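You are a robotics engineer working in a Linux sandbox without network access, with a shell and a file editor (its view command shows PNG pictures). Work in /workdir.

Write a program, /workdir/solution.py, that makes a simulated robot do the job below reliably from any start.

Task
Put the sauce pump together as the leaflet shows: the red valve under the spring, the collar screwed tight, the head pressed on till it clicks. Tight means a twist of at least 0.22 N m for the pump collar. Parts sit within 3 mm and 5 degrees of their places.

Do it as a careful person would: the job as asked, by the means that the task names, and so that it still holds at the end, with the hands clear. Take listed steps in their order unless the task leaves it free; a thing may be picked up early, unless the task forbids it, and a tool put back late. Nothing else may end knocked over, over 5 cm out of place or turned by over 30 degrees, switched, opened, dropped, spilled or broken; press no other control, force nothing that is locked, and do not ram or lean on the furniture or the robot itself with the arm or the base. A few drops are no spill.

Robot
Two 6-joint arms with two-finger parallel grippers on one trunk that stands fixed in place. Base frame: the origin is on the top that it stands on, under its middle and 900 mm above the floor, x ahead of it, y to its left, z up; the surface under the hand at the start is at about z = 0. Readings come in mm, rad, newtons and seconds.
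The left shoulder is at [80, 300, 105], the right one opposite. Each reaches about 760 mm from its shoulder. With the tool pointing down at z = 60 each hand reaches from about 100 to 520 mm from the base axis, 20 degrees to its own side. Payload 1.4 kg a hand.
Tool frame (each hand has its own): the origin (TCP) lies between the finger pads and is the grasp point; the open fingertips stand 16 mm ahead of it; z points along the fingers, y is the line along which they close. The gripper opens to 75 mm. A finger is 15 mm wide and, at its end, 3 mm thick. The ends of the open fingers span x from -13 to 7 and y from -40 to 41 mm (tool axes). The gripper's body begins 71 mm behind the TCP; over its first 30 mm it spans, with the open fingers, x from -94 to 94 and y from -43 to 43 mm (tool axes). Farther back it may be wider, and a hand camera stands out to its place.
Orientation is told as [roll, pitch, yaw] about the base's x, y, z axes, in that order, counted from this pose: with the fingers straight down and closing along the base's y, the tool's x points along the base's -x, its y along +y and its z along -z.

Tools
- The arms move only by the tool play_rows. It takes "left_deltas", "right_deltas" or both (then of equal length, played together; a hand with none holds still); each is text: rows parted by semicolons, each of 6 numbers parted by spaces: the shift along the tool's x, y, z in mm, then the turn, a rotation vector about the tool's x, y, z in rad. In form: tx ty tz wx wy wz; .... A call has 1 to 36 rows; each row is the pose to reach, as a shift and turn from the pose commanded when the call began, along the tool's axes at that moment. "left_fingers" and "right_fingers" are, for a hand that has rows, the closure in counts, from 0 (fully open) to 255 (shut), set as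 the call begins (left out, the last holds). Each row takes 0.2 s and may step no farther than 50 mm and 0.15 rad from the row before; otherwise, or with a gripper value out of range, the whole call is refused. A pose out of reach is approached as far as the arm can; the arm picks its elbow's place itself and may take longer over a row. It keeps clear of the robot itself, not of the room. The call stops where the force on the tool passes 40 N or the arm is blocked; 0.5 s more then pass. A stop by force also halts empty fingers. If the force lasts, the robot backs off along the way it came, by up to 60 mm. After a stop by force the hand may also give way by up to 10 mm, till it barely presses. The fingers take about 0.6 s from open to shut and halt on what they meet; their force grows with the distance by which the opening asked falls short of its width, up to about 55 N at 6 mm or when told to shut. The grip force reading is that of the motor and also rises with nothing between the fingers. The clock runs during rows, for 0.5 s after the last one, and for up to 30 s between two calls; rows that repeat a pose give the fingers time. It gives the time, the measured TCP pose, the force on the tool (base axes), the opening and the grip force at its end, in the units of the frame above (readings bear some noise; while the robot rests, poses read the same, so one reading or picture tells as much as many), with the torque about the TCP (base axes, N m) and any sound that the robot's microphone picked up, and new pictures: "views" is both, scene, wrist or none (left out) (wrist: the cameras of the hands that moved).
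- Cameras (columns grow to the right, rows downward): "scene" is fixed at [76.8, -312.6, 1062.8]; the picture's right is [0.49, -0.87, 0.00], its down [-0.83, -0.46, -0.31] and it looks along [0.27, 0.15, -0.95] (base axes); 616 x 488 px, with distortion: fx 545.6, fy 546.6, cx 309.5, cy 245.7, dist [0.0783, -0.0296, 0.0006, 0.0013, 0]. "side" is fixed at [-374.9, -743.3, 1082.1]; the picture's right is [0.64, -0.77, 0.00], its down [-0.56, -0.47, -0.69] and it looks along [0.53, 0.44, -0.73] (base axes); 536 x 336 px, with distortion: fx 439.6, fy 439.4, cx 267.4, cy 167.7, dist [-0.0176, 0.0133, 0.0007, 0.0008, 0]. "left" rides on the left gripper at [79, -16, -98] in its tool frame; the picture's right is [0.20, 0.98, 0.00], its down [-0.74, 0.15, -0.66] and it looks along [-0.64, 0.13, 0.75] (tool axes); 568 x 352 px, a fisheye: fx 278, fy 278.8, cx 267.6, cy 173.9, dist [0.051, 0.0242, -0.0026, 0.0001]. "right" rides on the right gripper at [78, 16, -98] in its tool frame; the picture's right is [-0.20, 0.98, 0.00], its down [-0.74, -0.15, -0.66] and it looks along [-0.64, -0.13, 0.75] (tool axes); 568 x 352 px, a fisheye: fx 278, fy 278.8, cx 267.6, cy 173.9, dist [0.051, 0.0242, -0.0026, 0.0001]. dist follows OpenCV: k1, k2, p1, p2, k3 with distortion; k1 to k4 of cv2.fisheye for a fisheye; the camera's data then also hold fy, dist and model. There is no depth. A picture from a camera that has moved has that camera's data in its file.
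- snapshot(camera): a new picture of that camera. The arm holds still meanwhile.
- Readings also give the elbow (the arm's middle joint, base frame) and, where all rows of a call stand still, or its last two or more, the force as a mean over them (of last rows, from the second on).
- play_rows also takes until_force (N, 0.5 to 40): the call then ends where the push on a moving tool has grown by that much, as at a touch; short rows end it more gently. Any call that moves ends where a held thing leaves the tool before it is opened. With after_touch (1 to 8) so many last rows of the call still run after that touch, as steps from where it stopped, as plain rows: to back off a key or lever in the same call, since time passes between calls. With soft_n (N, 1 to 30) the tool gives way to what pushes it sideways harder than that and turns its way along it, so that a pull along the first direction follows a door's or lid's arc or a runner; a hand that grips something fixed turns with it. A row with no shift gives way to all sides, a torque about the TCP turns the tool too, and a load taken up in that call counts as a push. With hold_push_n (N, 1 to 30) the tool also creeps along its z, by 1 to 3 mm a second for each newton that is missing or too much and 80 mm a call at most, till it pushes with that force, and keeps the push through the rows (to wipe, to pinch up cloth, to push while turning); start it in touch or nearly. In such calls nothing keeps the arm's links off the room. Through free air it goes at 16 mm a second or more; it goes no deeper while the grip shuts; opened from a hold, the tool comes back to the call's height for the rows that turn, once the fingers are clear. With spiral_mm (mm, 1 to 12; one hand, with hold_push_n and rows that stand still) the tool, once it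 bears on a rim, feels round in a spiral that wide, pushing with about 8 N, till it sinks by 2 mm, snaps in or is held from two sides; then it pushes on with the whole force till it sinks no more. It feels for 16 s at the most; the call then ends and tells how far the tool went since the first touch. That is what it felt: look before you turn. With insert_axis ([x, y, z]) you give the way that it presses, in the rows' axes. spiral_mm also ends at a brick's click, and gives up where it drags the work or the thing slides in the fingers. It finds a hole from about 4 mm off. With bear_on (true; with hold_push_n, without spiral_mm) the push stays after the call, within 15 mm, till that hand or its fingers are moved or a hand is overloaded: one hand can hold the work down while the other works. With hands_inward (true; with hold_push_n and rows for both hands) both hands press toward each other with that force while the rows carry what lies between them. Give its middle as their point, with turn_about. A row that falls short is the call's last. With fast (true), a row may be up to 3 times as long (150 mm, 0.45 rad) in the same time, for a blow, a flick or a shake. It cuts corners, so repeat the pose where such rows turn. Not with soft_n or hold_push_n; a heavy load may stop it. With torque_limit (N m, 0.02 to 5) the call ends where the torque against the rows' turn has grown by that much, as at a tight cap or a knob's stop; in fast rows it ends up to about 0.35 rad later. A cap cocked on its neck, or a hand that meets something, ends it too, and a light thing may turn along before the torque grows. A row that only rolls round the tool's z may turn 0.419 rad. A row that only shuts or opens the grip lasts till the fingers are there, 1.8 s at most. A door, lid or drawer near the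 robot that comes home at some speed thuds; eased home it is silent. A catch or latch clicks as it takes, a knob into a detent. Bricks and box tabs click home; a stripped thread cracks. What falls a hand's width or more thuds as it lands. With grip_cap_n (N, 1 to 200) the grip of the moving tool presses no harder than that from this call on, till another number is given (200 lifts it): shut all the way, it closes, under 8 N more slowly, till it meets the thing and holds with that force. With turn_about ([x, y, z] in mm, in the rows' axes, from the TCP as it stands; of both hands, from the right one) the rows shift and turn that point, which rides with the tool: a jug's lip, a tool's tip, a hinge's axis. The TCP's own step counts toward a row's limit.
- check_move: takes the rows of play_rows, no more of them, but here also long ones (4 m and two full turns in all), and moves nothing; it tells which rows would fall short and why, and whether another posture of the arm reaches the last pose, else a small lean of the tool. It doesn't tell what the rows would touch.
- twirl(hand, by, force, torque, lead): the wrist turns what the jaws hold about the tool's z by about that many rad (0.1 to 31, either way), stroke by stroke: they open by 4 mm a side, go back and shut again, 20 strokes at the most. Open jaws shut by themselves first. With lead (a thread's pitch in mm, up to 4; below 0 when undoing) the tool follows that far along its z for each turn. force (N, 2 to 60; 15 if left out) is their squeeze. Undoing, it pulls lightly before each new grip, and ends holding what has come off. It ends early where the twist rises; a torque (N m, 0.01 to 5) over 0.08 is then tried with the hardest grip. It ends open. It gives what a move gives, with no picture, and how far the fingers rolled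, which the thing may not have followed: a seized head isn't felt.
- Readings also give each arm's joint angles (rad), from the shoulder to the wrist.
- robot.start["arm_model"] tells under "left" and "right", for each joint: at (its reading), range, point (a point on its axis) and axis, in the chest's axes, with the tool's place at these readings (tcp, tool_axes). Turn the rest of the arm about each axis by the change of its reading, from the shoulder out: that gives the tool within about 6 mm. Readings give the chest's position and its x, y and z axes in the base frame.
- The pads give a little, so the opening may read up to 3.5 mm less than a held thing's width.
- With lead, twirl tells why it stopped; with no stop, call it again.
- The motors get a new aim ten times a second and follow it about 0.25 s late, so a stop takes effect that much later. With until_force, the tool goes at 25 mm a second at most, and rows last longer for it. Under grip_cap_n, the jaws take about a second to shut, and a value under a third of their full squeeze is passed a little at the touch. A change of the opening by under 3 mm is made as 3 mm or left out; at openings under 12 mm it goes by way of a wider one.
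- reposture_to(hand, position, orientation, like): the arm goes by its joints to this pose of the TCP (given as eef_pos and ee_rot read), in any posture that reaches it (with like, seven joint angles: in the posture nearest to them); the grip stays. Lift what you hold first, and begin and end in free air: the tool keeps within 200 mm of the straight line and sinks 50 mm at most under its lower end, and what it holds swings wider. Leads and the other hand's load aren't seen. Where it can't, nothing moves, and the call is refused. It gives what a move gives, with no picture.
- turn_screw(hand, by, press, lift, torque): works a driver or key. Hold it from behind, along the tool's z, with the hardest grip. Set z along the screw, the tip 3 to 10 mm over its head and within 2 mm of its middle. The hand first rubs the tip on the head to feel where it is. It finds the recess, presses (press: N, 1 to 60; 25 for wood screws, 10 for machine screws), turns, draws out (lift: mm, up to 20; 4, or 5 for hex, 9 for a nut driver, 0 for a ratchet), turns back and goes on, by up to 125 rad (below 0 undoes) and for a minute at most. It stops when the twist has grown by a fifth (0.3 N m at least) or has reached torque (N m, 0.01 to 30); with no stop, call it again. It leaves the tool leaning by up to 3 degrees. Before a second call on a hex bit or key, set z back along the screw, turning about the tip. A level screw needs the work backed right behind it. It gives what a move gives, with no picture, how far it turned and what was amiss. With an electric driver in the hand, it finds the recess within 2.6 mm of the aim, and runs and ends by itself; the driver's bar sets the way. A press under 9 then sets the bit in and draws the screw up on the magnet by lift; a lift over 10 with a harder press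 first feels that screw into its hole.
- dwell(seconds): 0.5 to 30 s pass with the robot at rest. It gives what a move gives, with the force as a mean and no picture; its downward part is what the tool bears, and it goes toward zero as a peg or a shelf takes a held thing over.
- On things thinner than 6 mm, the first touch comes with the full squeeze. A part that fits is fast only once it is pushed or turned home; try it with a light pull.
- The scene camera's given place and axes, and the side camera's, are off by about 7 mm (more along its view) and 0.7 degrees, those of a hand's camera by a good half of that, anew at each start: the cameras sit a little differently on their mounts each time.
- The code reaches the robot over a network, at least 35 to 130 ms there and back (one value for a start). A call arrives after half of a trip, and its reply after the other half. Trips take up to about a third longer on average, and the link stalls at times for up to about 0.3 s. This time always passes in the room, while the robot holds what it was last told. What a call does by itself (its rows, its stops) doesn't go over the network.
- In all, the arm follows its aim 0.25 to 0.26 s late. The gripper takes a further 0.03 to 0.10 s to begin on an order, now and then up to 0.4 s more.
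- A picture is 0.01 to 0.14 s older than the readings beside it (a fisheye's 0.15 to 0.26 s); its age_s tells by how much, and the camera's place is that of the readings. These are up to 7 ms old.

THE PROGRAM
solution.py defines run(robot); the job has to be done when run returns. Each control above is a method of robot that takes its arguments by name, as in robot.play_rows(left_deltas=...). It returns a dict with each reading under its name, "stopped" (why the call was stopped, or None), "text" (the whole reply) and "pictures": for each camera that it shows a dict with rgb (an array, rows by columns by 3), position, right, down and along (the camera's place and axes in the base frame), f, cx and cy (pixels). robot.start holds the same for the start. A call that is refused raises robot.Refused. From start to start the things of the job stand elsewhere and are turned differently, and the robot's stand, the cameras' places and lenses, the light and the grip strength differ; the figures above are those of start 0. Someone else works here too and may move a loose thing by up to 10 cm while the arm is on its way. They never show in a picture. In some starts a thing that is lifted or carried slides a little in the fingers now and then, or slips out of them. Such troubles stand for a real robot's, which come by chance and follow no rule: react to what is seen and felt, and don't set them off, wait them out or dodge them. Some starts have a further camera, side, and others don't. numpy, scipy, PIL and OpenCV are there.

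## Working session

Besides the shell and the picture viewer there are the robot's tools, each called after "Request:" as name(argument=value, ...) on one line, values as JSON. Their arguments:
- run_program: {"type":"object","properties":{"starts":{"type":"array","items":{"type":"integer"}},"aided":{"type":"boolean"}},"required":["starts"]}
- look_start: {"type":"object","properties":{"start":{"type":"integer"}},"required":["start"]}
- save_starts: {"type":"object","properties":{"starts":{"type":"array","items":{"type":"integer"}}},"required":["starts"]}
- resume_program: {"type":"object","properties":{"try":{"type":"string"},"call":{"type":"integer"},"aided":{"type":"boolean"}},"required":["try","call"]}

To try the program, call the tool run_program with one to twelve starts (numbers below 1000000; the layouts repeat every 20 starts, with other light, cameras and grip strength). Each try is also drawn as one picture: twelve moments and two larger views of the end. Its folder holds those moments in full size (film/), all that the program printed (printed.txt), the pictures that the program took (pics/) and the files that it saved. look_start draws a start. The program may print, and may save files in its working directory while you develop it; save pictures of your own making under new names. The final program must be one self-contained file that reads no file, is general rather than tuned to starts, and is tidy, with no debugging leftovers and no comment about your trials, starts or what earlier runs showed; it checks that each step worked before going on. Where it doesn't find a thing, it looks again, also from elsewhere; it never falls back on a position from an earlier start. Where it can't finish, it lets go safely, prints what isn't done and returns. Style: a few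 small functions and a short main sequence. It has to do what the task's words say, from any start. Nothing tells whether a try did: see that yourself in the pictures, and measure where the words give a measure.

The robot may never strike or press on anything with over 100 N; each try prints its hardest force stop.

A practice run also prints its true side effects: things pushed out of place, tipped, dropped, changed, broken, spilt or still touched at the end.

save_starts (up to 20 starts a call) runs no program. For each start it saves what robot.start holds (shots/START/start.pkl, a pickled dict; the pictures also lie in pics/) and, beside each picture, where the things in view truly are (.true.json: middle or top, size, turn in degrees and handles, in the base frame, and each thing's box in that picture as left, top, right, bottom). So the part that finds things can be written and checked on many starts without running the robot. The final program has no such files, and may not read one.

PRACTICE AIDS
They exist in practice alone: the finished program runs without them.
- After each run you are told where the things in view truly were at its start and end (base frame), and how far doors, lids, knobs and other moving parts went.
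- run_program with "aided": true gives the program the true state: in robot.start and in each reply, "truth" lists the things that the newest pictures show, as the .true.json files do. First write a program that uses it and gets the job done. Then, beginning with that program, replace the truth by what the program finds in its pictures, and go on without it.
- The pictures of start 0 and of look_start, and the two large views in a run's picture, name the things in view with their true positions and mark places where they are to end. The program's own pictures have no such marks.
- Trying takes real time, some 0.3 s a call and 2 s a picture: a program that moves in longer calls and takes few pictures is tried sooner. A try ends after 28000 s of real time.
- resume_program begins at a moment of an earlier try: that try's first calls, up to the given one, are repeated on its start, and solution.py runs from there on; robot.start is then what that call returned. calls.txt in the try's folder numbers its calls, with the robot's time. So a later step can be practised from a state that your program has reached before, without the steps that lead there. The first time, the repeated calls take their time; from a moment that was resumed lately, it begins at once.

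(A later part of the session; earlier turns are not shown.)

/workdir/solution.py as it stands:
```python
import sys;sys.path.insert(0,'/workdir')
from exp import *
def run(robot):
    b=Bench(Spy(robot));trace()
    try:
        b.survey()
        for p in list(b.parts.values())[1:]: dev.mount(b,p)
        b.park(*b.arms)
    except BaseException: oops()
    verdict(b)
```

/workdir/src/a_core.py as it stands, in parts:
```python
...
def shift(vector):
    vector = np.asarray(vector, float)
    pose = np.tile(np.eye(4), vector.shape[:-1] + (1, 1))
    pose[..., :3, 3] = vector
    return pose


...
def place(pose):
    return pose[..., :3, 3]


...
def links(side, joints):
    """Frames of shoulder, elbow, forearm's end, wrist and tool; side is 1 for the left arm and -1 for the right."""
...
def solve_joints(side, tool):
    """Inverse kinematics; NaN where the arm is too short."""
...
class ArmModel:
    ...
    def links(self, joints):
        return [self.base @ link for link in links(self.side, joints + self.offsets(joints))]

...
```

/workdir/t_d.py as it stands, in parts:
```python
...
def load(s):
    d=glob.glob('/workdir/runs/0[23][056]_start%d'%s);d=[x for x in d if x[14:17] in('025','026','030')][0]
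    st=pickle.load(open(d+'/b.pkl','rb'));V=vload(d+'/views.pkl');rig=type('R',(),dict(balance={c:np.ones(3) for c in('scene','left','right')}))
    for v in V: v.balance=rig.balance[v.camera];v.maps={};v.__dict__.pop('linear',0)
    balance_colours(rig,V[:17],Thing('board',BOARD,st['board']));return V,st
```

```bash
cd /workdir/runs; ls 039_start101 | head -8; awk 'NR<=6' 039_start101/calls.txt | cut -c1-200; for n in 81 123 297 352 564 620 675 778; do grep -m1 "^ *$n[^0-9]" 039_start101/calls.txt | cut -c1-100; done; ls -l --time-style=full-iso 039_start101/b*.pkl 039_start105/b*.pkl| awk '{print $7,$9}' | cut -c1-8,19-; grep -A14 "PRESS" 038_start*/log.txt | grep -B3 -A12 -i "valve" | cut -c1-170 | head -60
```

```text
b0081_lid.pkl
b0089_insert.pkl
b0123_barrel.pkl
b0134_insert.pkl
b0271_press.pkl
b0297_valve.pkl
b0304_insert.pkl
b0352_spring.pkl
1 5.3 s play_rows
2 10.6 s play_rows
3 10.7 s snapshot
4 15.0 s play_rows
5 15.2 s snapshot
6 17.6 s play_rows
81 401.8 s snapshot
123 476.7 s snapshot
297 902.6 s snapshot
352 995.0 s play_rows
564 1348.5 s play_rows
620 1436.4 s snapshot
675 1523.5 s snapshot
778 1783.0 s play_rows
17:08:23 039_start101/b0081_lid.pkl
17:09:13 039_start101/b0089_insert.pkl
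17:11:12 039_start101/b0123_barrel.pkl
17:11:53 039_start101/b0134_insert.pkl
17:22:08 039_start101/b0271_press.pkl
17:23:38 039_start101/b0297_valve.pkl
17:24:03 039_start101/b0304_insert.pkl
17:28:09 039_start101/b0352_spring.pkl
17:28:34 039_start101/b0359_insert.pkl
17:32:44 039_start101/b0412_push_again.pkl
17:33:42 039_start101/b0425_push_again.pkl
17:34:34 039_start101/b0438_push_again.pkl
17:35:29 039_start101/b0453_push_again.pkl
17:36:45 039_start101/b0475_insert.pkl
17:44:19 039_start101/b0564_plunger.pkl
17:44:45 039_start101/b0572_insert.pkl
17:49:02 039_start101/b0620_collar.pkl
17:49:31 039_start101/b0628_insert.pkl
17:52:52 039_start101/b0675_screw.pkl
17:01:38 039_start105/b0069_lid.pkl
17:04:40 039_start105/b0075_insert.pkl
17:09:51 039_start105/b0105_barrel.pkl
17:10:20 039_start105/b0115_insert.pkl
17:13:36 039_start105/b0161_press.pkl
17:15:25 039_start105/b0187_valve.pkl
17:16:03 039_start105/b0196_insert.pkl
17:20:08 039_start105/b0247_spring.pkl
17:20:43 039_start105/b0257_insert.pkl
17:35:43 039_start105/b0426_plunger.pkl
17:36:21 039_start105/b0435_insert.pkl
17:41:25 039_start105/b0495_collar.pkl
17:42:06 039_start105/b0504_insert.pkl
18:02:56 039_start105/b0738_screw.pkl
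038_start66/log.txt- 166   approach right lid 0.49 [-0.1  1.6  0.4]
038_start66/log.txt- 184   lower f24 left 8.9 maxF 26 [-4.7 -2.6  6.2] off [ 0.3 -2.1]
038_start66/log.txt- 190   INSPECT 0.51 0.36 [-0.2 -1.9 33.5] t2.0 y-0.0 TRUE [ 1.  0. 34.] t0 dy-126
038_start66/log.txt- 190 MOUNT valve cpu 90
038_start66/log.txt- 190  BRING
038_start66/log.txt- 190   plan valve True right score 13.03 lean 25 h 17 [452. -43.  20.] t0 y89 err [ 1.  -0.4 -0.1] T t0 y90
038_start66/log.txt- 194   approach right valve 0.53 [ 0.1 -1.6 -0. ]
038_start66/log.txt- 198   closed 18.90 21.00
038_start66/log.txt- 204    sight barrel 0.44 0.38/0.39 at [-4.4 -0.5 18.5] t0.2  dp [1.3 0.2 1.1] dt [ 2.7 -1.  -1.5] TRUE [ -3.  -1. 148.] t0 dy106 
038_start66/log.txt- 209    sight barrel 0.44 0.38/0.36 at [0.6 0.2 4.5] t0.5  dp [-0.  -0.1 -0.6] dt [-0.9 -0.7  0.3] TRUE [  1.   0. 134.] t0 dy106 
038_start66/log.txt- 217     lower f7 left 4.1 maxF 8 [-3.2 -0.3 -3.6] off [0.9 1.6]
038_start66/log.txt- 218     wiggle 3 [-0.4 -1.2 -1.3] [-2.5  0.5  5.3]
038_start66/log.txt- 223     lower f7 left 1.9 maxF 9 [-2.1 -1.3  5.7] off [0.1 0.7]
038_start66/log.txt- 225     sight barrel 0.18! 0.19/0.00 at [ 0.8  1.4 -5.1] t0.3  dp [0. 0. 0.] dt [0. 0. 0.] TRUE [  1.   0. 126.] t0 dy107 
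--
038_start66/log.txt: 227  PRESS
038_start66/log.txt- 231   approach right lid 0.47 [-0.3  1.4  0.9]
038_start66/log.txt- 249   lower f24 left 12.7 maxF 25 [-6.6 -2.1  8.7] off [-8.3 -2.7]
038_start66/log.txt: 251  PRESS
--
038_start66/log.txt: 398  PRESS
038_start66/log.txt- 400   approach right lid 0.49 [0.2 0.5 0.3]
038_start66/log.txt- 417   lower f24 left 13.6 maxF 24 [-3.9 -1.8  7.6] off [-0.7  0.9]
038_start66/log.txt- 419  TROUBLE the valve would not go into its place
038_start66/log.txt- 419 OOPS ['File "solution 7 run', 'g_work 337 mount'] dev.Trouble: the valve would not go into its place
038_start66/log.txt- 422 END lid [ 1. -1. 94.] t0 dy0; barrel [ 1. -1. 34.] t0 dy-126; valve [  1.  -1. 121.] t13 dy104; spring [-155. -143.    0.] t0 dy153; plunger [  1
--
038_start78/log.txt: 191  PRESS
038_start78/log.txt- 194   approach left lid 0.55 [ 0.3  1.8 -0.1]
038_start78/log.txt- 212   lower f24 left 11.1 maxF 24 [-1.2  0.9 -0.9] off [-1.  -1.4]
038_start78/log.txt- 217   INSPECT 0.57 0.46 [-0.2 -0.8 33.9] t1.3 y-0.0 TRUE [ 1.  0. 34.] t0 dy-94
038_start78/log.txt- 217 MOUNT valve cpu 103
038_start78/log.txt- 217  BRING
038_start78/log.txt- 217   plan valve True left score 12.97 lean 25 h 17 [453.  94.  20.] t0 y90 err [ 0.2 -0.4  0.1] T t0 y148
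038_start78/log.txt- 220   approach left valve 0.60 [1.  1.  0.6]
038_start78/log.txt- 226   closed 19.00 21.00
038_start78/log.txt- 231    sight barrel 0.44 0.38/0.48 at [-1.4 -2.3 15.8] t0.4  dp [ 0.4  0.2 -0. ] dt [ 1.6 -0.7  0. ] TRUE [  0.  -2. 146.] t1 dy59 
038_start78/log.txt- 234    sight barrel 0.45 0.38/0.50 at [ 0.4 -0.7  5.3] t0.1  dp [ 0.   0.1 -0.2] dt [ 0.   0.8 -0.5] TRUE [  2.  -1. 135.] t1 dy59 
038_start78/log.txt- 237    sight barrel 0.46 0.37/0.48 at [ 0.5 -1.   4.7] t0.3  dp [-0.1 -0.2 -0. ] dt [-0.4  0.5  0.3] TRUE [  2.   0. 135.] t1 dy59 
038_start78/log.txt- 241    sight barrel 0.43 0.38/0.49 at [-0.1 -0.1  5.3] t0.7  dp [0.2 0.2 0.1] dt [ 0.4 -0.3  0. ] TRUE [  1.   0. 135.] t1 dy59 
038_start78/log.txt- 245     lower f7 left 3.2 maxF 8 [-0.8 -0.3  8.4] off [-0.1 -0.6]
038_start78/log.txt- 246     wiggle 3 [ 1.4 -0.5 -0.8] [ 1.2 -0.9  5.2]
--
038_start78/log.txt: 255  PRESS
038_start78/log.txt- 258   approach left lid 0.56 [-3.3 -1.4  1.1]
038_start78/log.txt- 272   lower f24 left 10.5 maxF 25 [-4.1  4.9 11.5] off [-5.1  6.4]
038_start78/log.txt: 274  PRESS
--
038_start78/log.txt: 403  PRESS
038_start78/log.txt- 405   approach left lid 0.58 [-1.2 -0.8  0.4]
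038_start78/log.txt- 423   lower f24 left 14.2 maxF 26 [-2.8  2.7  4.6] off [-1.2  0.9]
038_start78/log.txt- 425  TROUBLE the valve would not go into its place
038_start78/log.txt- 425 OOPS ['File "solution 7 run', 'g_work 337 mount'] dev.Trouble: the valve would not go into its place
038_start78/log.txt- 428 END lid [ 0.  0. 94.] t0 dy0; barrel [ 0. -1. 34.] t0 dy-94; valve [  0.  -1. 120.] t10 dy61; spring [  86. -202.    0.] t0 dy-86; plunger [ 154.
--
038_start79/log.txt: 145  PRESS
038_start79/log.txt- 148   approach left lid 0.55 [-1.2 -0.4  0.3]
038_start79/log.txt- 165   lower f24 left 12.2 maxF 27 [-0.8  1.6 -0.6] off [ 1.2 -1. ]
038_start79/log.txt- 170   INSPECT 0.50 0.35 [ 0.5  0.9 34.2] t1.4 y-0.0 TRUE [ 0.  0. 34.] t0 dy-96
038_start79/log.txt- 170 MOUNT valve cpu 64
```

```bash
cd /workdir/runs; grep -v "find \|refit\|shares\|located" 039_start105/log.txt | cut -c1-175 | sed -n 28,190p
```

```text
 165   approach right lid 0.54 [-0.7 -1.9  0.7]
 181   lower f24 left 10.6 maxF 25 [-3.1  0.6  2.4] off [0.2 1.6]
 187   INSPECT 0.49 0.39 [-1.   1.3 34.2] t1.5 y0.0 TRUE [ 1.  1. 34.] t0 dy-78
 187 MOUNT valve cpu 159
 187  BRING
 187   plan valve True right score 9.59 lean 45 h 17 end t0 [ 404. -157.   20.] t0 y89 err [0.  0.2 0.1] T t0 y112
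 191   approach right valve 0.59 [-0.9 -0.8  0.4]
 195   closed 19.00 21.00
 201    sight barrel 0.50 0.45/0.44 at [-1.5  2.2 17.1] t0.6  dp [-0.  -0.2  2.1] dt [ 0.3 -0.9  0.5] TRUE [ -1.   2. 147.] t1 dy69 
 205    sight barrel 0.45 0.45/0.38 at [-0.1  0.3  4.8] t0.6  dp [ 0.2 -0.1  0.3] dt [ 0.3 -0.2  0.3] TRUE [  1.   0. 135.] t1 dy69 
 208     lower f7 left 4.7 maxF 7 [-3.4  0.   7.1] off [ 0.4 -0.5]
 209     wiggle 3 [0.8 0.8 0.2] [-3.4 -0.2  8. ]
 210     lower f7 left 5.8 maxF 8 [-3.  -0.6  0.4] off [0.9 0. ]
 211     wiggle 5 [-0.1  0.1  0.1] [ 0.6 -0.1  4. ]
 220     lower f7 left 6.0 maxF 9 [-2.   0.9  1.1] off [ 0.2 -1.3]
 233     lower f16 left 5.4 maxF 20 [-2.6 -0.4  1.5] off [0.2 1.8]
 235     sight barrel 0.38 0.39/0.00 at [ 2.6  1.  -4.7] t0.8  dp [-0.2  0.1 -3.1] dt [0. 0. 0.] TRUE [  2.   0. 128.] t3 dy69 
 235    ENTER True
 245   lower f16 left 7.3 maxF 19 [-2.6  0.6  3.4] off [-0.1 -0.6]
 247 MOUNT spring cpu 162
 247  BRING
 247   plan spring True right score 11.46 lean 25 h 42 end t0 [ 387. -416.   35.] t0 y90 err [-1.2  0.8  0.2] T t0 y109
 251   approach right spring 0.60 [-0.4  0.7  0.4]
 256   closed 17.70 20.00
 262    sight barrel 0.45 0.37/0.35 at [-1.   0.8 17.8] t1.5  dp [-0.6  0.5  0.8] dt [1.4 0.5 0.5] TRUE [  0.   0. 148.] t0 dy20 
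 267    sight barrel 0.45 0.39/0.32 at [ 1.2 -2.  15.7] t1.4  dp [ 0.7 -0.3  2.2] dt [-0.3  1.3 -0.7] TRUE [  2.  -1. 144.] t1 dy21 
 276    sight barrel 0.42 0.36/0.25 at [ 1.2  0.6 11.6] t0.2  dp [-0.6  0.4  0.6] dt [-1.  -0.4  2.1] TRUE [  1.   0. 142.] t3 dy20 
 286    sight barrel 0.42 0.34/0.24 at [-1.9  1.  12.9] t1.4  dp [ 0.5 -0.4 -0.8] dt [ 1.5 -1.4 -0.9] TRUE [ -3.   0. 142.] t2 dy20 
 293    sight barrel 0.42 0.36/0.33 at [ 0.  -2.  13.4] t1.0  dp [ 0.4  0.1 -0.1] dt [-0.1  1.6 -0.5] TRUE [  0.  -2. 142.] t1 dy21 
 303     lower f20 left 10.9 maxF 22 [-2.9 -0.2  4.3] off [ 2.6 -0.2]
 305     sight barrel 0.49 0.45/0.44 at [ 2.3 -3.1 -0.9] t0.6  dp [-0.9 -0.2 -1.8] dt [0. 0. 0.] TRUE [  3.  -2. 130.] t1 dy21 
 305    ENTER False
 313    sight barrel 0.51 0.36/0.20 at [-0.2  0.9  3.4] t0.6  dp [ 1.7  0.1 -0.2] dt [ 2.2 -1.   1.1] TRUE [  0.   1. 135.] t1 dy22 
 318    sight barrel 0.52 0.38/0.22 at [-0.1 -0.3  6. ] t1.2  dp [ 1.4 -0.4 -0.5] dt [ 1.4 -0.4 -1.3] TRUE [  0.   0. 137.] t1 dy22 
 324     lower f7 left 8.4 maxF 8 [-3.3 -0.4  2.8] off [1.4 0.7]
 325     wiggle 3 [ 1.3  0.6 -0.6] [-1.9 -0.3  7.5]
 326     lower f7 left 8.7 maxF 7 [-2.6 -0.2  2.7] off [1.  0.5]
 327     wiggle 5 [-0.1 -0.  -0.1] [0.3 0.3 5.3]
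 331     lower f7 left 8.7 maxF 10 [-2.7  0.   0.8] off [0.3 0.3]
 341     lower f20 left 8.7 maxF 23 [-1.   0.4 -0.4] off [-0.7 -1.2]
 343     sight barrel 0.49 0.45/0.40 at [ 3.6 -0.2 -2. ] t0.9  dp [ 0.1 -0.  -0.7] dt [0. 0. 0.] TRUE [  3.   0. 130.] t2 dy21 
 343    ENTER False
 350    sight barrel 0.54 0.36/0.09 at [ 1.5 -1.8  7. ] t2.0  dp [ 0.1 -0.   0.4] dt [-1.   1.4 -1.5] TRUE [  1.  -1. 137.] t1 dy21 
 354    sight barrel 0.47 0.38/0.09 at [0.6 1.8 6.9] t1.1  dp [-0.1  0.5 -0.1] dt [-0.2 -1.7 -1.6] TRUE [ -1.   1. 136.] t3 dy21 
 357    sight barrel 0.50 0.37/0.10 at [-1.9  0.7  6.3] t2.5  dp [-0.6  0.1  0.2] dt [ 1.4 -0.6 -0.6] TRUE [ -1.  -1. 134.] t3 dy21 
 363    sight barrel 0.48 0.38/0.09 at [ 0.6 -3.   4.6] t1.3  dp [-0.1 -0.4  0.2] dt [-0.7  2.2  0. ] TRUE [  1.  -3. 132.] t2 dy22 
 365     lower f7 left 11.9 maxF 10 [-3.5  0.5  6.8] off [ 1.3 -2.2]
 366     wiggle 3 [ 3.2  0.7 -0. ] [0.  0.2 6.7]
 369     lower f7 left 12.4 maxF 9 [-1.6  0.2  1.7] off [1.2 0.1]
 370     wiggle 5 [-0.9 -0.2 -1. ] [-0.4  0.3  6.1]
 372     lower f7 left 12.1 maxF 10 [ 1.4 -0.3  8.6] off [-0.1 -0.8]
 381     lower f20 left 12.0 maxF 20 [ 0.5 -0.2  2.8] off [ 1.2 -0. ]
 383     sight barrel 0.40 0.43/0.30 at [ 5.9 -5.8  1.6] t1.2  dp [ 0.4  0.2 -0.4] dt [0. 0. 0.] TRUE [  6.  -3. 130.] t1 dy22 
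 383    ENTER False
 388    sight barrel 0.51 0.34/0.09 at [-0.6  1.   5.1] t1.7  dp [-1.2  0.3  0.5] dt [-0.3 -0.4  0.4] TRUE [  0.   1. 133.] t1 dy21 
 392    sight barrel 0.43 0.38/0.10 at [-0.5  2.   4.6] t0.3  dp [-0.8 -0.2  0.5] dt [-0.  -1.2  0.3] TRUE [  0.   2. 132.] t2 dy23 
 396    sight barrel 0.44 0.36/0.10 at [0.2 0.3 5.4] t0.6  dp [ 0.4  0.2 -0. ] dt [ 0.6 -0.1 -0. ] TRUE [  1.   0. 133.] t2 dy22 
 398     lower f7 left 10.9 maxF 9 [-3.4 -0.8  6.2] off [-0.1  1.1]
 399     wiggle 3 [ 0.4 -0.1 -1.1] [-1.1  0.2 10. ]
 400     lower f7 left 9.6 maxF 10 [-1.  -0.1  7.8] off [-0.1 -0.1]
 401     wiggle 5 [ 0.8  0.1 -1. ] [-1.3 -0.1  8. ]
 402     lower f7 left 8.7 maxF 8 [-0.8  0.8  2.2] off [ 0. -0.]
 409     lower f20 left -4.3 maxF 14 [-0.7  0.8 10.6] off [-1.1 -0.7]
 411     sight barrel 0.34 0.42/0.15 at [  0.4   0.1 -14.8] t0.9  dp [-0.2 -0.3 -0.4] dt [0. 0. 0.] TRUE [  2.   0. 115.] t2 dy23 
 411    ENTER True
 424   lower f22 left 5.4 maxF 24 [-2.3 -1.6  7.8] off [1.2 1.2]
 426 MOUNT plunger cpu 168
 426  BRING
 426   plan plunger True right score 13.95 lean 25 h 58 end t0 [ 405. -350.   59.] t0 y89 err [-1.8 -0.5 -0.5] T t0 y-92
 430   approach right plunger 0.26 [1.1 0.5 1.8]
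 434   closed 10.90 12.00
 440    sight barrel 0.32 0.34/0.30 at [ 0.5 -1.8 21.1] t1.0  dp [ 0.5 -0.4  0.8] dt [-1.6  1.3  2.7] TRUE [  2.  -1. 150.] t0 dy150 
 448    sight barrel 0.31 0.35/0.31 at [-0.7 -0.3 18.8] t1.6  dp [-0.1  0.  -0. ] dt [ 0.   0.6 -0.1] TRUE [  1.   0. 148.] t1 dy150 
 453    sight barrel 0.31 0.35/0.30 at [ 1.1  1.4 19.2] t0.7  dp [ 0.2 -0.2 -0.4] dt [-0.6 -2.2 -0.8] TRUE [  1.   1. 148.] t2 dy150 
 459    sight barrel 0.34 0.36/0.32 at [ 0.7 -0.3 17.3] t0.7  dp [ 0.2  0.2 -0.3] dt [0.1 0.2 0.1] TRUE [  1.  -1. 146.] t2 dy150 
 473     lower f30 left -1.8 maxF 19 [-2.7 -0.2  6.6] off [-0.7  0.4]
 475     sight barrel 0.28 0.23/0.25 at [  1.2  -0.3 -12.5] t0.5  dp [-0.  -0.3 -0.7] dt [0. 0. 0.] TRUE [  1.  -1. 118.] t1 dy150 
 475    ENTER True
 490   lower f33 left 11.7 maxF 35 [-0.8  0.3  3.9] off [ 0.7 -1.4]
 495   INSPECT 0.60 0.21 [ 0.5  0.4 99.1] t1.3 y-30.7 TRUE [  1.  -1. 102.] t1 dy149
 495 MOUNT collar cpu 172
 495  BRING
 495   plan collar True right score 13.75 lean 35 h 17 end t0 [ 228. -333.   27.] t0 y90 err [-1.6 -0.7  2.3] T t0 y-103
 499   approach right collar 0.47 [ 0.5 -1.8  0.3]
 503   closed 44.20 46.00
 509    sight plunger 0.39 0.21/0.24 at [-2.1  1.8 42. ] t2.4  dp [ 0.9 -0.9  1.4] dt [ 4.3 -2.8 -0.7] TRUE [ -3.   0. 216.] t1 dy-147 tt0.8 [  1.  -1. 102.] t1 dy149
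 514    sight plunger 0.35 0.18/0.23 at [0.9 1.1 4.4] t0.8  dp [ 0.7 -0.  -0.3] dt [-0.4 -1.   0.5] TRUE [  1.  -1. 180.] t2 dy-149 tt1.8 [  1.  -1. 102.] t1 dy149
 518    sight plunger 0.34 0.19/0.23 at [-0.8  0.1  6.2] t0.8  dp [-0.2  0.1  0.2] dt [ 0.9  0.1 -1.3] TRUE [  0.  -2. 180.] t3 dy-149 tt1.6 [  1.  -1. 102.] t1 dy149
 531     lower f7 left 13.5 maxF 8 [-1.1  0.8 -2.2] off [ 4.2 -1.7]
 532     wiggle 3 [-0.5 -1.2 -0.4] [1.5 0.7 2.1]
 538     lower f7 left 12.6 maxF 9 [-1.9 -0.5  0. ] off [0.3 2.4]
 539     wiggle 5 [ 0.9  0.2 -0.6] [ 0.7 -0.4  5.2]
 542     lower f7 left 12.3 maxF 7 [ 0.6 -0.9  3.7] off [-0.3  0.5]
 544     sight plunger 0.33 0.29/0.43 at [ 3.8 -0.8 -7.8] t1.3  dp [ 0.2 -0.1 -0.1] dt [0. 0. 0.] TRUE [  5.  -3. 166.] t2 dy-149 tt1.6 [  4.  -1. 102.] t3 dy148
 544    ENTER False
 551    sight plunger 0.35 0.20/0.22 at [ 1.9 -0.1  4.8] t1.3  dp [ 0.  -0.2 -0. ] dt [-1.7 -0.3  0.2] TRUE [  1.  -4. 179.] t2 dy-149 tt2.8 [  0.  -2. 102.] t3 dy148
 555    sight plunger 0.34 0.18/0.23 at [-0.5  0.5  5.4] t1.3  dp [-0.2  0.1  0.1] dt [ 0.3 -0.   0.1] TRUE [ -1.  -4. 179.] t2 dy-149 tt2.8 [  0.  -2. 102.] t3 dy148
 568     lower f7 left 12.3 maxF 9 [-0.6  0.2 -1.2] off [2.5 2.5]
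 569     wiggle 3 [1.8 0.6 0.1] [1.2 0.1 4. ]
 573     lower f7 left 11.6 maxF 9 [-1.1  0.8  2.4] off [-2.6 -1.2]
 574     wiggle 5 [ 3.1 -1.5  0. ] [0.  0.5 4.7]
 577     lower f7 left 11.7 maxF 8 [-1.2  0.2  0.9] off [-4.8  0.6]
 579     sight plunger 0.36 0.32/0.40 at [-0.7  1.7 -8.2] t1.0  dp [-0.1  0.1  0.1] dt [0. 0. 0.] TRUE [ -1.  -1. 166.] t2 dy-148 tt2.8 [  0.  -2. 102.] t2 dy149
 579    ENTER False
 587    sight plunger 0.33 0.18/0.22 at [ 3.4 -2.8  4.5] t1.1  dp [-0.2 -0.2 -0. ] dt [-4.3  1.7 -0.5] TRUE [  0.  -5. 178.] t1 dy-149 tt2.9 [ -3.  -1. 102.] t3 dy149
 590    sight plunger 0.35 0.19/0.23 at [ 1.  -0.   5.7] t1.4  dp [ 0.1 -0.1 -0. ] dt [-0.4 -0.8 -0.3] TRUE [ -4.  -3. 179.] t2 dy-148 tt2.9 [ -3.  -1. 102.] t3 dy149
 595    sight plunger 0.35 0.19/0.22 at [0.3 0.1 5.6] t0.7  dp [-0.   0.1 -0.1] dt [ 0.4 -0.5 -0.5] TRUE [ -4.  -2. 178.] t3 dy-149 tt2.5 [ -3.  -1. 102.] t3 dy149
 611     lower f7 left 30.0 maxF 8 [-1.2  0.4 -1.3] off [3.6 0.1]
 612     wiggle 3 [-0.8 -0.3 -1. ] [ 0.3  0.2 -0.5]
 621     lower f7 left 39.6 maxF 10 [-1.2 -1.3 -1.5] off [0.1 2. ]
 622     wiggle 5 [-1.4 -1.8 -0.8] [1.7 0.6 1.1]
 632     lower f7 left 44.4 maxF 10 [-0.8 -0.8 -1.5] off [1.7 1.4]
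 634     sight plunger 0.34 0.26/0.46 at [ 2.9  2.5 24.6] t0.3  dp [-0.6  0.4  0.3] dt [0. 0. 0.] TRUE [ -2.  -1. 197.] t3 dy-150 tt2.5 [  3.   0. 102.] t3 dy149
 634    ENTER False
 639    sight plunger 0.35 0.18/0.21 at [-8.4 -1.6  5.6] t0.4  dp [-0.2 -0.3  0. ] dt [ 8.4  2.6 -1. ] TRUE [ -3.  -3. 177.] t3 dy-150 tt3.5 [  3.   0. 102.] t3 dy149
 644    sight plunger 0.38 0.21/0.20 at [-0.5  0.2  5.2] t0.6  dp [ 0.4 -0.1 -0.1] dt [1.7 0.5 0.4] TRUE [  6.   0. 177.] t3 dy-149 tt5.2 [  3.   0. 102.] t3 dy149
 652     lower f7 left 15.7 maxF 8 [-1.1  0.  -0.7] off [0.8 2.4]
 653     wiggle 3 [ 1.5  1.1 -0.5] [-0.4 -0.8  3.3]
 657     lower f7 left 15.0 maxF 8 [-0.6  0.1  0.1] off [-1.  -1.3]
 658     wiggle 5 [ 0.  -2.1 -0.5] [-0.2  0.4  5.5]
 663     lower f7 left 15.0 maxF 9 [1.2 0.4 2. ] off [-1.7  0.9]
 665     sight plunger 0.37 0.32/0.41 at [-1.6  0.7 -5. ] t0.7  dp [-0.2 -0.1  0. ] dt [0. 0. 0.] TRUE [  4.   1. 167.] t3 dy-148 tt5.2 [  2.  -1. 102.] t3 dy148
 665    ENTER False
 673    sight plunger 0.35 0.19/0.20 at [1.5 1.5 5.6] t1.0  dp [ 0.2  0.1 -0. ] dt [-1.9 -1.9 -0.6] TRUE [  5.   0. 177.] t2 dy-150 tt4.1 [  2.  -1. 102.] t2 dy148
 678    sight plunger 0.36 0.20/0.20 at [-0.7 -0.4  5.1] t0.4  dp [-0.3  0.1  0.2] dt [-0.7  0.6 -0.1] TRUE [  3.  -2. 176.] t2 dy-151 tt3.9 [  2.  -1. 102.] t2 dy148
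 689     lower f7 left 14.5 maxF 9 [-2.8  0.   1.4] off [2.7 1.1]
 690     wiggle 3 [-1.5  0.4 -5.1] [ 1.   1.1 -1.8]
 695     lower f7 left 0.2 maxF 1 [ 0.7 -0.3  0.2] off [-1.1  0.2]
 697     sight plunger 0.41 0.29/0.56 at [ -0.9   1.3 -19.8] t0.4  dp [ 0.1  0.2 -0. ] dt [0. 0. 0.] TRUE [  3.  -1. 151.] t2 dy-151 tt3.9 [  2.   0. 102.] t2 dy148
 697    ENTER True
 703    sight lid 0.38 0.39/0.39 at [-0.6 -0.9  5.4] t2.2  dp [0.7 0.1 0.1] dt [ 1.5  1.2 -0. ] TRUE [ -1.  -1. 135.] t3 dy-150 
 711    sight lid 0.39 0.41/0.41 at [-1.1  1.   5.1] t0.8  dp [ 0.2  0.2 -0.1] dt [ 1.  -0.5  0.1] TRUE [ -2.   1. 135.] t1 dy-150 
 716    sight lid 0.38 0.43/0.41 at [-0.2  1.9  6. ] t1.7  dp [ 0.  -0.3  0. ] dt [ 0.1 -1.7 -0.8] TRUE [  0.   1. 135.] t1 dy-150 
 720    sight lid 0.38 0.40/0.41 at [ 1.  -0.2  4.6] t0.5  dp [-0.  -0.1  0.1] dt [-0.7  0.4  1. ] TRUE [  0.   1. 135.] t1 dy-149 
 727     lower f7 left 0.9 maxF 2 [1.  0.8 0.3] off [ 0.1 -0.9]
 729     sight lid 0.38 0.28/0.52 at [ 1.8 -1.2 -7.2] t0.4  dp [-0.1 -0.1 -0.1] dt [0. 0. 0.] TRUE [  2.   0. 123.] t1 dy-150 
 729    ENTER True
 733   lower f8 left 19.0 maxF 10 [1.4 0.9 6.4] off [-2.2  0.7]
 738   INSPECT 0.51 0.40 [ -1.4  -0.  116.6] t1.9 y45.5 TRUE [  0.   0. 116.] t0 dy-149
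 742    approach right collar 0.45 [ 1.  -1.4 -0.9]
 748    twist [-0.23, 0.28, 0.06] yaw -142 z 138.7 [0.1 1.4 6.6]
 749    twist [-0.14, -0.22, 0.06] yaw -171 z 138.5 [-2.4  0.6  0.2]
 750    twist [-0.27, -0.46, 0.08] yaw 159 z 138.3 [-4.7  0.9  4.8]
 751    twist [-0.25, -0.24, 0.04] yaw 129 z 138.3 [-2.9  2.3  2.9]
 758    twist [0.01, -0.02, 0.08] yaw -142 z 138.0 [-0.6  0.6  0.4]
 759    twist [-0.43, 0.23, 0.06] yaw -171 z 137.8 [-1.7  0.6  5.5]
 760    twist [-0.57, 0.48, 0.13] yaw 159 z 137.8 [-1.6  1.7  7.1]
 761    twist [-0.65, 0.45, 0.04] yaw 130 z 138.1 [-1.4  3.   8.6]
 768    twist [-0.15, -0.22, 0.1] yaw -141 z 137.1 [-0.4  0.8  5.7]
 769    twist [-0.26, -0.37, 0.04] yaw -171 z 137.3 [-4.5  0.8  3.8]
 770    twist [-0.44, 0.0, 0.08] yaw 159 z 137.0 [-2.5  2.3  7.2]
 771    twist [-0.38, -0.07, 0.06] yaw 129 z 137.0 [-1.6  1.6  4.7]
 778    twist [-0.1, 0.06, 0.08] yaw -142 z 137.2 [-1.   0.4  3.9]
 779    twist [-0.35, -0.22, 0.08] yaw -172 z 137.4 [-1.9  1.9  5.2]
 780    twist [-0.49, 0.22, 0.06] yaw 159 z 137.7 [-2.7  2.3  5.7]
 781    twist [-0.41, 0.35, 0.09] yaw 129 z 138.5 [-0.2  2.2  4.2]
 788    twist [0.14, 0.15, 0.06] yaw -142 z 136.9 [ 0.9 -1.3  4.5]
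 789    twist [-0.11, 0.14, 0.07] yaw -171 z 136.6 [-1.3  0.8  3.2]
 790    twist [-0.29, 0.09, 0.05] yaw 159 z 136.8 [-2.9  1.7  3.6]
 791    twist [-0.23, -0.01, 0.1] yaw 129 z 136.7 [-2.7  0.6  0.4]
 800    twist [-0.05, -0.08, 0.07] yaw -141 z 138.4 [-0.3  0.9  1. ]
 801    twist [-0.25, -0.22, 0.11] yaw -171 z 137.6 [-1.3  1.4  3.4]
 802    twist [-0.22, 0.35, 0.06] yaw 160 z 137.8 [-0.6  0.4  3.8]
```

```bash
cd /workdir/runs; for d in 027* 028* 032* 033* 034*; do echo $d $(ls $d | grep -v "^s0\|pics\|film" | tr '\n' ' ' | cut -c1-200); done; ls ../old; sed -n 100,104p 039_start101/calls.txt; cat ../t_j.py | head -40; cat ../t_k.py | head -30
```

```text
027_start39 L.pkl calls.txt printed.txt solution.py
027_start59 L.pkl calls.txt printed.txt solution.py
028_start19 calls.txt printed.txt solution.py views.pkl
032_start59 L.pkl calls.txt printed.txt solution.py
033_start59 L.pkl calls.txt printed.txt solution.py
034_start59 L.pkl calls.txt printed.txt solution.py
a.txt
an1.py
an2.py
b.txt
b_shapes1.py
c_see1.py
cal1.pkl
cal1.py
cal2.pkl
cal2.py
cal3.pkl
cal3.py
cal4.py
cal5.py
cal6.py
cal7.py
d_calib1.py
drive.py
exp1.py
fing.py
src031
src036
src038
100 447.3 s snapshot
101 447.7 s snapshot
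102 449.6 s play_rows
103 450.9 s play_rows
104 452.1 s play_rows
from dev import *
from scipy.optimize import minimize
L=pickle.load(open('runs/008_start18/log.pkl','rb'))
rig=Rig(Fake(L[0]));a=rig.arms['right']
Q=[];C=[];T=[]
for r in L[1:]:
    if r.get('tag') in('ramp','rand'):
        rig.reply=r;Q.append(solve_joints(-1,a.read_pose()));C.append(solve_joints(-1,r['C']));T.append(np.array(r['right_joint angles'])[[0,1,3,4,5,6]])
Q=np.array(Q);C=np.array(C);T=np.array(T)
print('joint reading vs solved',np.degrees((T-Q).mean(0)),np.degrees((T-Q).std(0)))
dq=np.degrees(np.diff(Q,axis=0));dc=np.degrees(np.diff(C,axis=0));ok=abs(dc).max(1)<8
def res(d,gain,rho=0):
    lead=np.zeros(6);out=[]
    for q,c in zip(dq,dc):
        pred=lead+c-np.clip(lead+c,-d,d);out.append(q-pred)
        lead=np.clip(lead+c-q+gain*q,-d,d)
    return np.array(out)[ok]
print('none',res(np.zeros(6),0).std(0))
for gain in(0,.5,1,2,4):
    ds=np.arange(0,.9,.025);S=np.array([res(np.full(6,d),gain).std(0) for d in ds]);print(gain,'d',ds[S.argmin(0)],'sd',S.min(0))
d=ds[S.argmin(0)];R=res(d,4)
for nm,R in(('none',res(0*d,0)),('comp',res(d,1))):
    P=place(links(-1,Q[1:][ok]+np.radians(R))[-1])-place(links(-1,Q[1:][ok])[-1]);print(nm,P.std(0),'ramp',P[:26].std(0))
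print(np.corrcoef(R.T));print('lag1',[np.corrcoef(R[1:,k],R[:-1,k])[0,1].round(2) for k in range(6)])
from exp import *
def jac(side,q):
    T=links(side,q)[-1];D=links(side,q+1e-5*np.eye(6))[-1]
    return np.c_[(place(D)-place(T))/1000,Rotation.from_matrix(D[:,:3,:3]@T[:3,:3].T).as_rotvec()].T/1e-5
A=[];B=[];C=[]
for s in(39,59):
    L,err,mount=pickle.load(open('runs/027_start%d/L.pkl'%s,'rb'));M=ArmModel(-1,mount,err)
    for rec in L:
        v0=None;print()
        for r in rec:
            tau=jac(-1,r['q']).T@np.r_[r['F'],r['T']];qc=solve_joints(-1,r['cmd']);d=(r['q']-qc)/DEG
            if r is rec[0]: t0,d0=tau,d
            A.append((s,*(tau-t0),*(d-d0)))
            if r['view']:
                v=View(**r['view']);g=cv2.cvtColor(v.picture['rgb'],cv2.COLOR_RGB2GRAY)
                if v0 is None:
                    v0,g0,r0=v,g,r;p0=cv2.goodFeaturesToTrack(g,600,.003,6,mask=cv2.erode((g>90).astype(np.uint8),np.ones((15,15))))[:,0]
                    ry=v.rays(p0)@v.pose[:3,:3].T;P=place(v.pose)+ry*(-place(v.pose)[2]/ry[:,2:]);k=(ry[:,2]<0)&(P[:,1]<-190)&(P[:,1]>-325)&(P[:,0]<540);p0,P=p0[k],P[k]
                else:
                    p1,ok,_=cv2.calcOpticalFlowPyrLK(g0,g,p0,None,winSize=(15,15));x=np.zeros(6);S=np.array([5,5,5,.05,.05,.05])
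                    for _ in range(4): x=robust_step(lambda x:(v.project(P,v.pose@from_row(x*S))-p1).ravel()*2,x)
                    T=v.pose@from_row(x*S)@inv(M.mount);dq=(M.solve(T)-r['j'])/DEG;tip=shift([5.94,0,14.53])
                    print(len(P),'F',r['F'],'tau',tau-t0,'true-read tip',place(T@tip)-place(r['pose']@tip),'rot',to_row(T@inv(r['pose']))[3:]/DEG,'dq',dq);C.append((s,*(tau-t0),*dq))
A=np.array(A);C=np.array(C)
for s in(39,59):
    a=A[A[:,0]==s];c=C[C[:,0]==s]
    print(s,'deg/Nm',(a[:,1:7]*a[:,7:]).sum(0)/(a[:,1:7]**2).sum(0),'rms tau',np.sqrt((a[:,1:7]**2).mean(0)),'flex',(c[:,1:7]*c[:,7:]).sum(0)/(c[:,1:7]**2).sum(0))
```

```bash
cd /workdir; cat runs/034_start59/solution.py; cat runs/033_start59/solution.py | tail -25; cat runs/027_start39/solution.py | tail -30
```

```text
import sys;sys.path.insert(0,'/workdir')
from exp import *
def run(robot):
    rig=Rig(Spy(robot));a=rig.arms['left'];R=np.random.default_rng(1);L=[]
    def rec(tag,d): L.append((tag,d,a.read_pose(),a.read_joints.copy(),a.reading('ft_force'),a.reading('torque'),rig.reply['time_s'],time.time()))
    def go(tag,rows,**k):
        rig.call('play_rows',left_deltas=';'.join(' '.join('%.4f'%x for x in (*r,0,0,0)) for r in rows),**k);rec(tag,np.array(rows[-1]))
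    a.swing(solve_joints(1,tool_pose([330,200,230],-30*DEG,25*DEG)))
    a.swing(solve_joints(1,tool_pose([300,60,215],-45*DEG,25*DEG)))
    z=np.zeros(3)
    for nm,k in(('plain',{}),('soft',dict(soft_n=30))):
        for ax in range(3):
            for s in [1]*10+[-1]*10: go('ramp%d%s'%(ax,nm),[s*.5*np.eye(3)[ax]]*2,**k)
        for i in range(16): go('stepslow'+nm,[(-1)**i*np.array([6,0,0.])*u for u in(.3,.6,.8,.93,1,1)],**k)
        for i in range(16): go('stepz'+nm,[(-1)**i*np.array([0,0,6.])*u for u in(.3,.6,.8,.93,1,1)],**k)
    pickle.dump(L,open('L.pkl','wb'))
import sys;sys.path.insert(0,'/workdir')
from exp import *
def run(robot):
    rig=Rig(Spy(robot));a=rig.arms['left'];R=np.random.default_rng(1);L=[]
    def rec(tag,d): L.append((tag,d,a.read_pose(),a.read_joints.copy(),a.reading('ft_force'),a.reading('torque'),rig.reply['time_s'],time.time()))
    def go(tag,rows,**k):
        rig.call('play_rows',left_deltas=';'.join(' '.join('%.4f'%x for x in (*r,0,0,0)) for r in rows),**k);rec(tag,np.array(rows[-1]))
    a.swing(solve_joints(1,tool_pose([330,200,230],-30*DEG,25*DEG)))
    a.swing(solve_joints(1,tool_pose([300,60,215],-45*DEG,25*DEG)))
    z=np.zeros(3)
    for i in range(15): go('zero1',[z])
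    for i in range(20): go('tiny1',[z+.01*(-1)**i])
    for i in range(20): go('tiny3',[z+.01*(-1)**i]*3)
    for i in range(15): go('tiny10',[z+.01*(-1)**i]*10)
    for i in range(10): rig.call('dwell',seconds=.5);rec('dwell',z)
    for i in range(20):
        d=(-1)**i*np.array([6,0,0.])
        go('step1',[d]);rig.call('dwell',seconds=.5);rec('step1d',z)
    for i in range(20): go('step3',[(-1)**i*np.array([6,0,0.])]*3)
    for i in range(20): go('step3uf',[(-1)**i*np.array([6,0,0.])]*3,until_force=30)
    for i in range(20): go('step3soft',[(-1)**i*np.array([6,0,0.])]*3,soft_n=30)
    pickle.dump(L,open('L.pkl','wb'))
import sys;sys.path.insert(0,'/workdir')
from exp import *
def run(robot):
    spy=Spy(robot);b=Bench(spy);L=[]
    try:
        b.survey();arm=b.rig.arms['right'];tip=np.array([5.94,0,14.53])
        cmd=[np.eye(4)]
        orig=arm.play
        def play(path,opening=None,**o):
            row=np.array(arm.rows(np.asarray(path)).split(';')[-1].split(),float);cmd[0]=cmd[0]@from_row(row);return orig(path,opening,**o)
        arm.play=play
        for x,head,lean in((330,0,15),(400,0,40),(330,70,25)):
            T=tool_pose([x,-255,0],head*DEG,lean*DEG)@shift(-tip)
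            arm.swing(arm.model.solve(shift(150*Z)@T),opening=0);arm.slide(shift(8*Z)@T);GAIN[0]=0
            arm.slide(shift(4*Z)@T);cmd[0]=arm.read_pose();hold=arm.pose();rec=[]
            for n in range(26):
                now=arm.pose();e=place(hold@shift(tip))-place(now@shift(tip))
                r=to_row(hold@inv(now))[3:];P=shift(place(now@shift(tip)))
                arm.slide(shift([*(.7*e[:2]),-1.5])@P@turn(r,.7)@inv(P)@now);F=arm.reading('ft_force')
                rec.append(dict(q=arm.read_joints.copy(),j=arm.joints(),cmd=cmd[0].copy(),F=F,T=arm.reading('torque'),pose=arm.pose(),view=b.rig.look('right').__dict__ if n%2==0 else None))
                if F[2]>30 or b.rig.reply['stopped']: break
            L.append(rec);print(n,F,place(arm.pose()@shift(tip)),brief(b.rig.reply))
            GAIN[0]=6;arm.slide(shift(60*Z)@arm.pose())
    except Exception: oops()
    finally: pickle.dump((L,arm.model.error,arm.drawn_mount),open('L.pkl','wb'))
```

```bash
cd /workdir; cat > t_cmd.py <<'E'
from exp import *
def jac(side,q):
    T=links(side,q)[-1];D=links(side,q+1e-5*np.eye(6))[-1]
    return np.c_[(place(D)-place(T))/1000,Rotation.from_matrix(D[:,:3,:3]@T[:3,:3].T).as_rotvec()].T/1e-5
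for run in('034','033'):
    L=pickle.load(open('runs/%s_start59/L.pkl'%run,'rb'))
    tags=[];[tags.append(r[0]) for r in L if r[0] not in tags]
    Q=np.array([r[3] for r in L]);TAU=np.array([jac(1,r[3]).T@np.r_[r[4],r[5]] for r in L])
    dC=np.array([solve_joints(1,r[2]@shift(r[1]))-r[3] for r in L])
    y=(dC[1:]-np.diff(Q,axis=0))/DEG;x=np.diff(TAU,axis=0)
    for name,sel in(('plain',[('soft' not in r[0]) for r in L[1:]]),('soft',[('soft' in r[0]) for r in L[1:]])):
        sel=np.array(sel);k=(x[sel]*y[sel]).sum(0)/(x[sel]**2).sum(0);R=y[sel]-k*x[sel]
        print(run,name,'k',k,'corr',np.array([np.corrcoef(x[sel,j],y[sel,j])[0,1] for j in range(6)]),'\n  sd y',y[sel].std(0),'sd res',R.std(0),'lag1',np.array([np.corrcoef(R[1:,j],R[:-1,j])[0,1] for j in range(6)]),'\n  tau sd',TAU[1:][sel].std(0),'max',abs(TAU[1:][sel]).max(0))
    if run=='034':
        for r,t,d in list(zip(L,TAU,np.cumsum(dC,0)))[:42]: print(r[0],'cmd',d[:3]/DEG,'q',(r[3]-L[0][3])[:3]/DEG,'tau',t)
E
python t_cmd.py
```

```text
034 plain k [ 0.04  0.18 -0.22  0.57 -0.01 -0.19] corr [ 0.14  0.33 -0.52  0.59 -0.03 -0.1 ] 
  sd y [0.08 0.21 0.33 0.54 0.04 0.07] sd res [0.08 0.2  0.28 0.44 0.04 0.07] lag1 [-0.34 -0.7  -0.53 -0.84 -0.19 -0.18] 
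  tau sd [0.18 0.26 0.55 0.39 0.09 0.03] max [0.68 0.54 1.07 0.79 0.32 0.08]
034 soft k [ 0.04  0.19 -0.23  0.69 -0.03 -0.3 ] corr [ 0.15  0.37 -0.66  0.66 -0.08 -0.22] 
  sd y [0.07 0.21 0.27 0.53 0.04 0.06] sd res [0.06 0.2  0.21 0.4  0.04 0.06] lag1 [-0.5  -0.84 -0.59 -0.83 -0.15  0.11] 
  tau sd [0.17 0.29 0.54 0.36 0.09 0.03] max [0.47 0.71 1.03 0.84 0.25 0.09]
ramp0plain cmd [ 0.   -0.12  0.18] q [0. 0. 0.] tau [ 0.27  0.06  0.17  0.13 -0.16  0.07]
ramp0plain cmd [ 0.   -0.24  0.36] q [-0.21  0.02 -0.02] tau [-0.11 -0.4  -0.58 -0.26  0.01 -0.  ]
ramp0plain cmd [ 0.   -0.35  0.53] q [-0.09 -0.08  0.62] tau [ 0.16 -0.16 -0.82 -0.68 -0.09  0.04]
ramp0plain cmd [ 0.   -0.47  0.71] q [-0.16 -0.07  0.63] tau [ 0.07 -0.04 -0.44 -0.37 -0.04  0.04]
ramp0plain cmd [ 0.   -0.59  0.89] q [-0.26 -0.05  0.63] tau [ 0.12 -0.1  -0.63 -0.55 -0.05  0.04]
ramp0plain cmd [ 0.   -0.71  1.07] q [-0.26 -0.37  1.1 ] tau [-0.09 -0.34 -0.77 -0.49  0.02 -0.03]
ramp0plain cmd [ 0.   -0.82  1.24] q [-0.29 -0.5   1.27] tau [-0.06 -0.2  -0.7  -0.53  0.06 -0.05]
ramp0plain cmd [ 0.01 -0.94  1.42] q [-0.23 -0.57  1.64] tau [-0.21 -0.01 -0.61 -0.58  0.1  -0.03]
ramp0plain cmd [ 0.01 -1.05  1.59] q [-0.23 -0.57  1.64] tau [-0.36  0.01 -0.5  -0.49  0.17 -0.06]
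ramp0plain cmd [ 0.01 -1.17  1.76] q [-0.17 -0.8   1.92] tau [ 0.25 -0.09 -0.52 -0.42 -0.15  0.03]
ramp0plain cmd [ 0.01 -1.05  1.59] q [-0.15 -0.81  1.93] tau [ 0.26 -0.17 -0.38 -0.2  -0.11  0.01]
ramp0plain cmd [ 0.01 -0.94  1.42] q [-0.19 -0.78  1.95] tau [ 0.12  0.16  0.24  0.13 -0.04  0.01]
ramp0plain cmd [ 0.   -0.82  1.24] q [-0.22 -0.7   1.62] tau [-0.12  0.43  0.92  0.61  0.03 -0.03]
ramp0plain cmd [ 0.   -0.71  1.06] q [-0.23 -0.79  1.73] tau [ 0.24  0.16  0.78  0.69 -0.15  0.03]
ramp0plain cmd [ 0.   -0.59  0.89] q [-0.23 -0.54  1.28] tau [-0.17  0.22  0.76  0.57  0.07  0.  ]
ramp0plain cmd [ 0.   -0.47  0.71] q [-0.22 -0.38  1.  ] tau [ 0.19  0.23  0.38  0.22 -0.1   0.01]
ramp0plain cmd [ 0.   -0.35  0.53] q [-0.29 -0.13  0.69] tau [-0.01 -0.1   0.53  0.61 -0.03  0.01]
ramp0plain cmd [ 0.   -0.24  0.35] q [-0.42 -0.15  0.59] tau [ 0.24  0.12  0.68  0.57 -0.12  0.  ]
ramp0plain cmd [ 0.   -0.12  0.17] q [-0.27  0.07  0.36] tau [ 0.22  0.25  0.85  0.64 -0.14  0.01]
ramp0plain cmd [ 0.   -0.   -0.01] q [-0.27  0.08  0.33] tau [ 0.18  0.45  0.79  0.43 -0.08 -0.02]
ramp1plain cmd [-0.09 -0.   -0.01] q [-0.51  0.07  0.2 ] tau [-0.06  0.12  0.54  0.42  0.04 -0.  ]
ramp1plain cmd [-0.18 -0.   -0.  ] q [-0.72  0.03  0.27] tau [ 0.15  0.21  0.18  0.03 -0.08  0.04]
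ramp1plain cmd [-0.28 -0.   -0.  ] q [-0.8  -0.    0.33] tau [-0.08 -0.47 -0.63 -0.31  0.03  0.03]
ramp1plain cmd [-0.37 -0.   -0.  ] q [-0.81  0.1   0.2 ] tau [ 0.2  -0.26 -0.15  0.05 -0.1  -0.  ]
ramp1plain cmd [-0.46 -0.   -0.  ] q [-0.94  0.1   0.23] tau [ 0.09 -0.2  -0.33 -0.18 -0.02  0.01]
ramp1plain cmd [-0.55 -0.01 -0.  ] q [-0.91  0.1   0.23] tau [ 0.35 -0.39 -0.48 -0.2  -0.19  0.04]
ramp1plain cmd [-0.65 -0.01 -0.  ] q [-0.96  0.04  0.36] tau [ 0.18 -0.14 -0.2  -0.1  -0.05  0.03]
ramp1plain cmd [-0.74 -0.01 -0.  ] q [-0.96  0.03  0.4 ] tau [ 0.28 -0.23 -0.54 -0.41 -0.16  0.07]
ramp1plain cmd [-0.83 -0.01 -0.  ] q [-1.09  0.04  0.36] tau [ 0.28  0.19  0.16  0.01 -0.19  0.05]
ramp1plain cmd [-0.92 -0.01 -0.01] q [-1.29  0.21  0.  ] tau [ 0.17  0.48  0.88  0.5  -0.07  0.03]
ramp1plain cmd [-0.83 -0.01 -0.  ] q [-1.2   0.17  0.07] tau [-0.17 -0.51 -0.65 -0.3   0.1  -0.02]
ramp1plain cmd [-0.74 -0.01 -0.  ] q [-1.2   0.17  0.07] tau [-0.05 -0.07 -0.34 -0.28 -0.   -0.  ]
ramp1plain cmd [-0.65 -0.01 -0.  ] q [-1.    0.14  0.26] tau [-0.06  0.11  0.14  0.06  0.03  0.  ]
ramp1plain cmd [-0.55 -0.01 -0.  ] q [-0.93  0.12  0.23] tau [ 0.07 -0.16 -0.31 -0.19 -0.03  0.02]
ramp1plain cmd [-0.46 -0.01 -0.  ] q [-0.93  0.12  0.23] tau [-0.22 -0.47 -0.55 -0.21  0.12 -0.06]
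ramp1plain cmd [-0.37 -0.01 -0.  ] q [-0.78  0.11  0.27] tau [-0.11  0.06  0.02 -0.02  0.06 -0.01]
ramp1plain cmd [-0.28 -0.01 -0.  ] q [-0.7   0.07  0.29] tau [ 0.1  -0.06 -0.33 -0.27 -0.03 -0.01]
ramp1plain cmd [-0.19 -0.01 -0.  ] q [-0.53  0.11  0.24] tau [-0.22  0.41  0.64  0.29  0.12 -0.01]
ramp1plain cmd [-0.09 -0.   -0.  ] q [-0.53  0.09  0.43] tau [-0.15 -0.33 -0.49 -0.24  0.08 -0.01]
ramp1plain cmd [-0. -0.  0.] q [-0.52  0.2   0.28] tau [ 0.04 -0.09  0.01  0.08 -0.01 -0.02]
ramp2plain cmd [-0.    0.01  0.09] q [-0.52  0.14  0.35] tau [ 0.13  0.3   0.23 -0.01 -0.06  0.01]
ramp2plain cmd [-0.    0.02  0.19] q [-0.51  0.16  0.34] tau [-0.68  0.01  0.01 -0.02  0.32 -0.08]
033 plain k [ 0.03  0.63 -0.26  0.63 -0.02  0.05] corr [ 0.09  0.77 -0.81  0.96 -0.1   0.05] 
  sd y [0.07 0.29 0.29 0.43 0.02 0.04] sd res [0.07 0.19 0.17 0.12 0.02 0.04] lag1 [-0.3  -0.5  -0.3  -0.43 -0.38 -0.38] 
  tau sd [0.18 0.23 0.53 0.39 0.09 0.03] max [0.57 0.64 1.05 0.77 0.27 0.1 ]
033 soft k [ 0.03  0.82 -0.25  0.67 -0.04  0.27] corr [ 0.16  0.86 -0.9   0.98 -0.17  0.19] 
  sd y [0.05 0.38 0.36 0.7  0.04 0.07] sd res [0.05 0.19 0.16 0.15 0.04 0.07] lag1 [-0.46 -0.53 -0.57 -0.49 -0.71 -0.82] 
  tau sd [0.18 0.23 0.65 0.51 0.1  0.03] max [0.45 0.58 0.96 0.76 0.22 0.08]
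```

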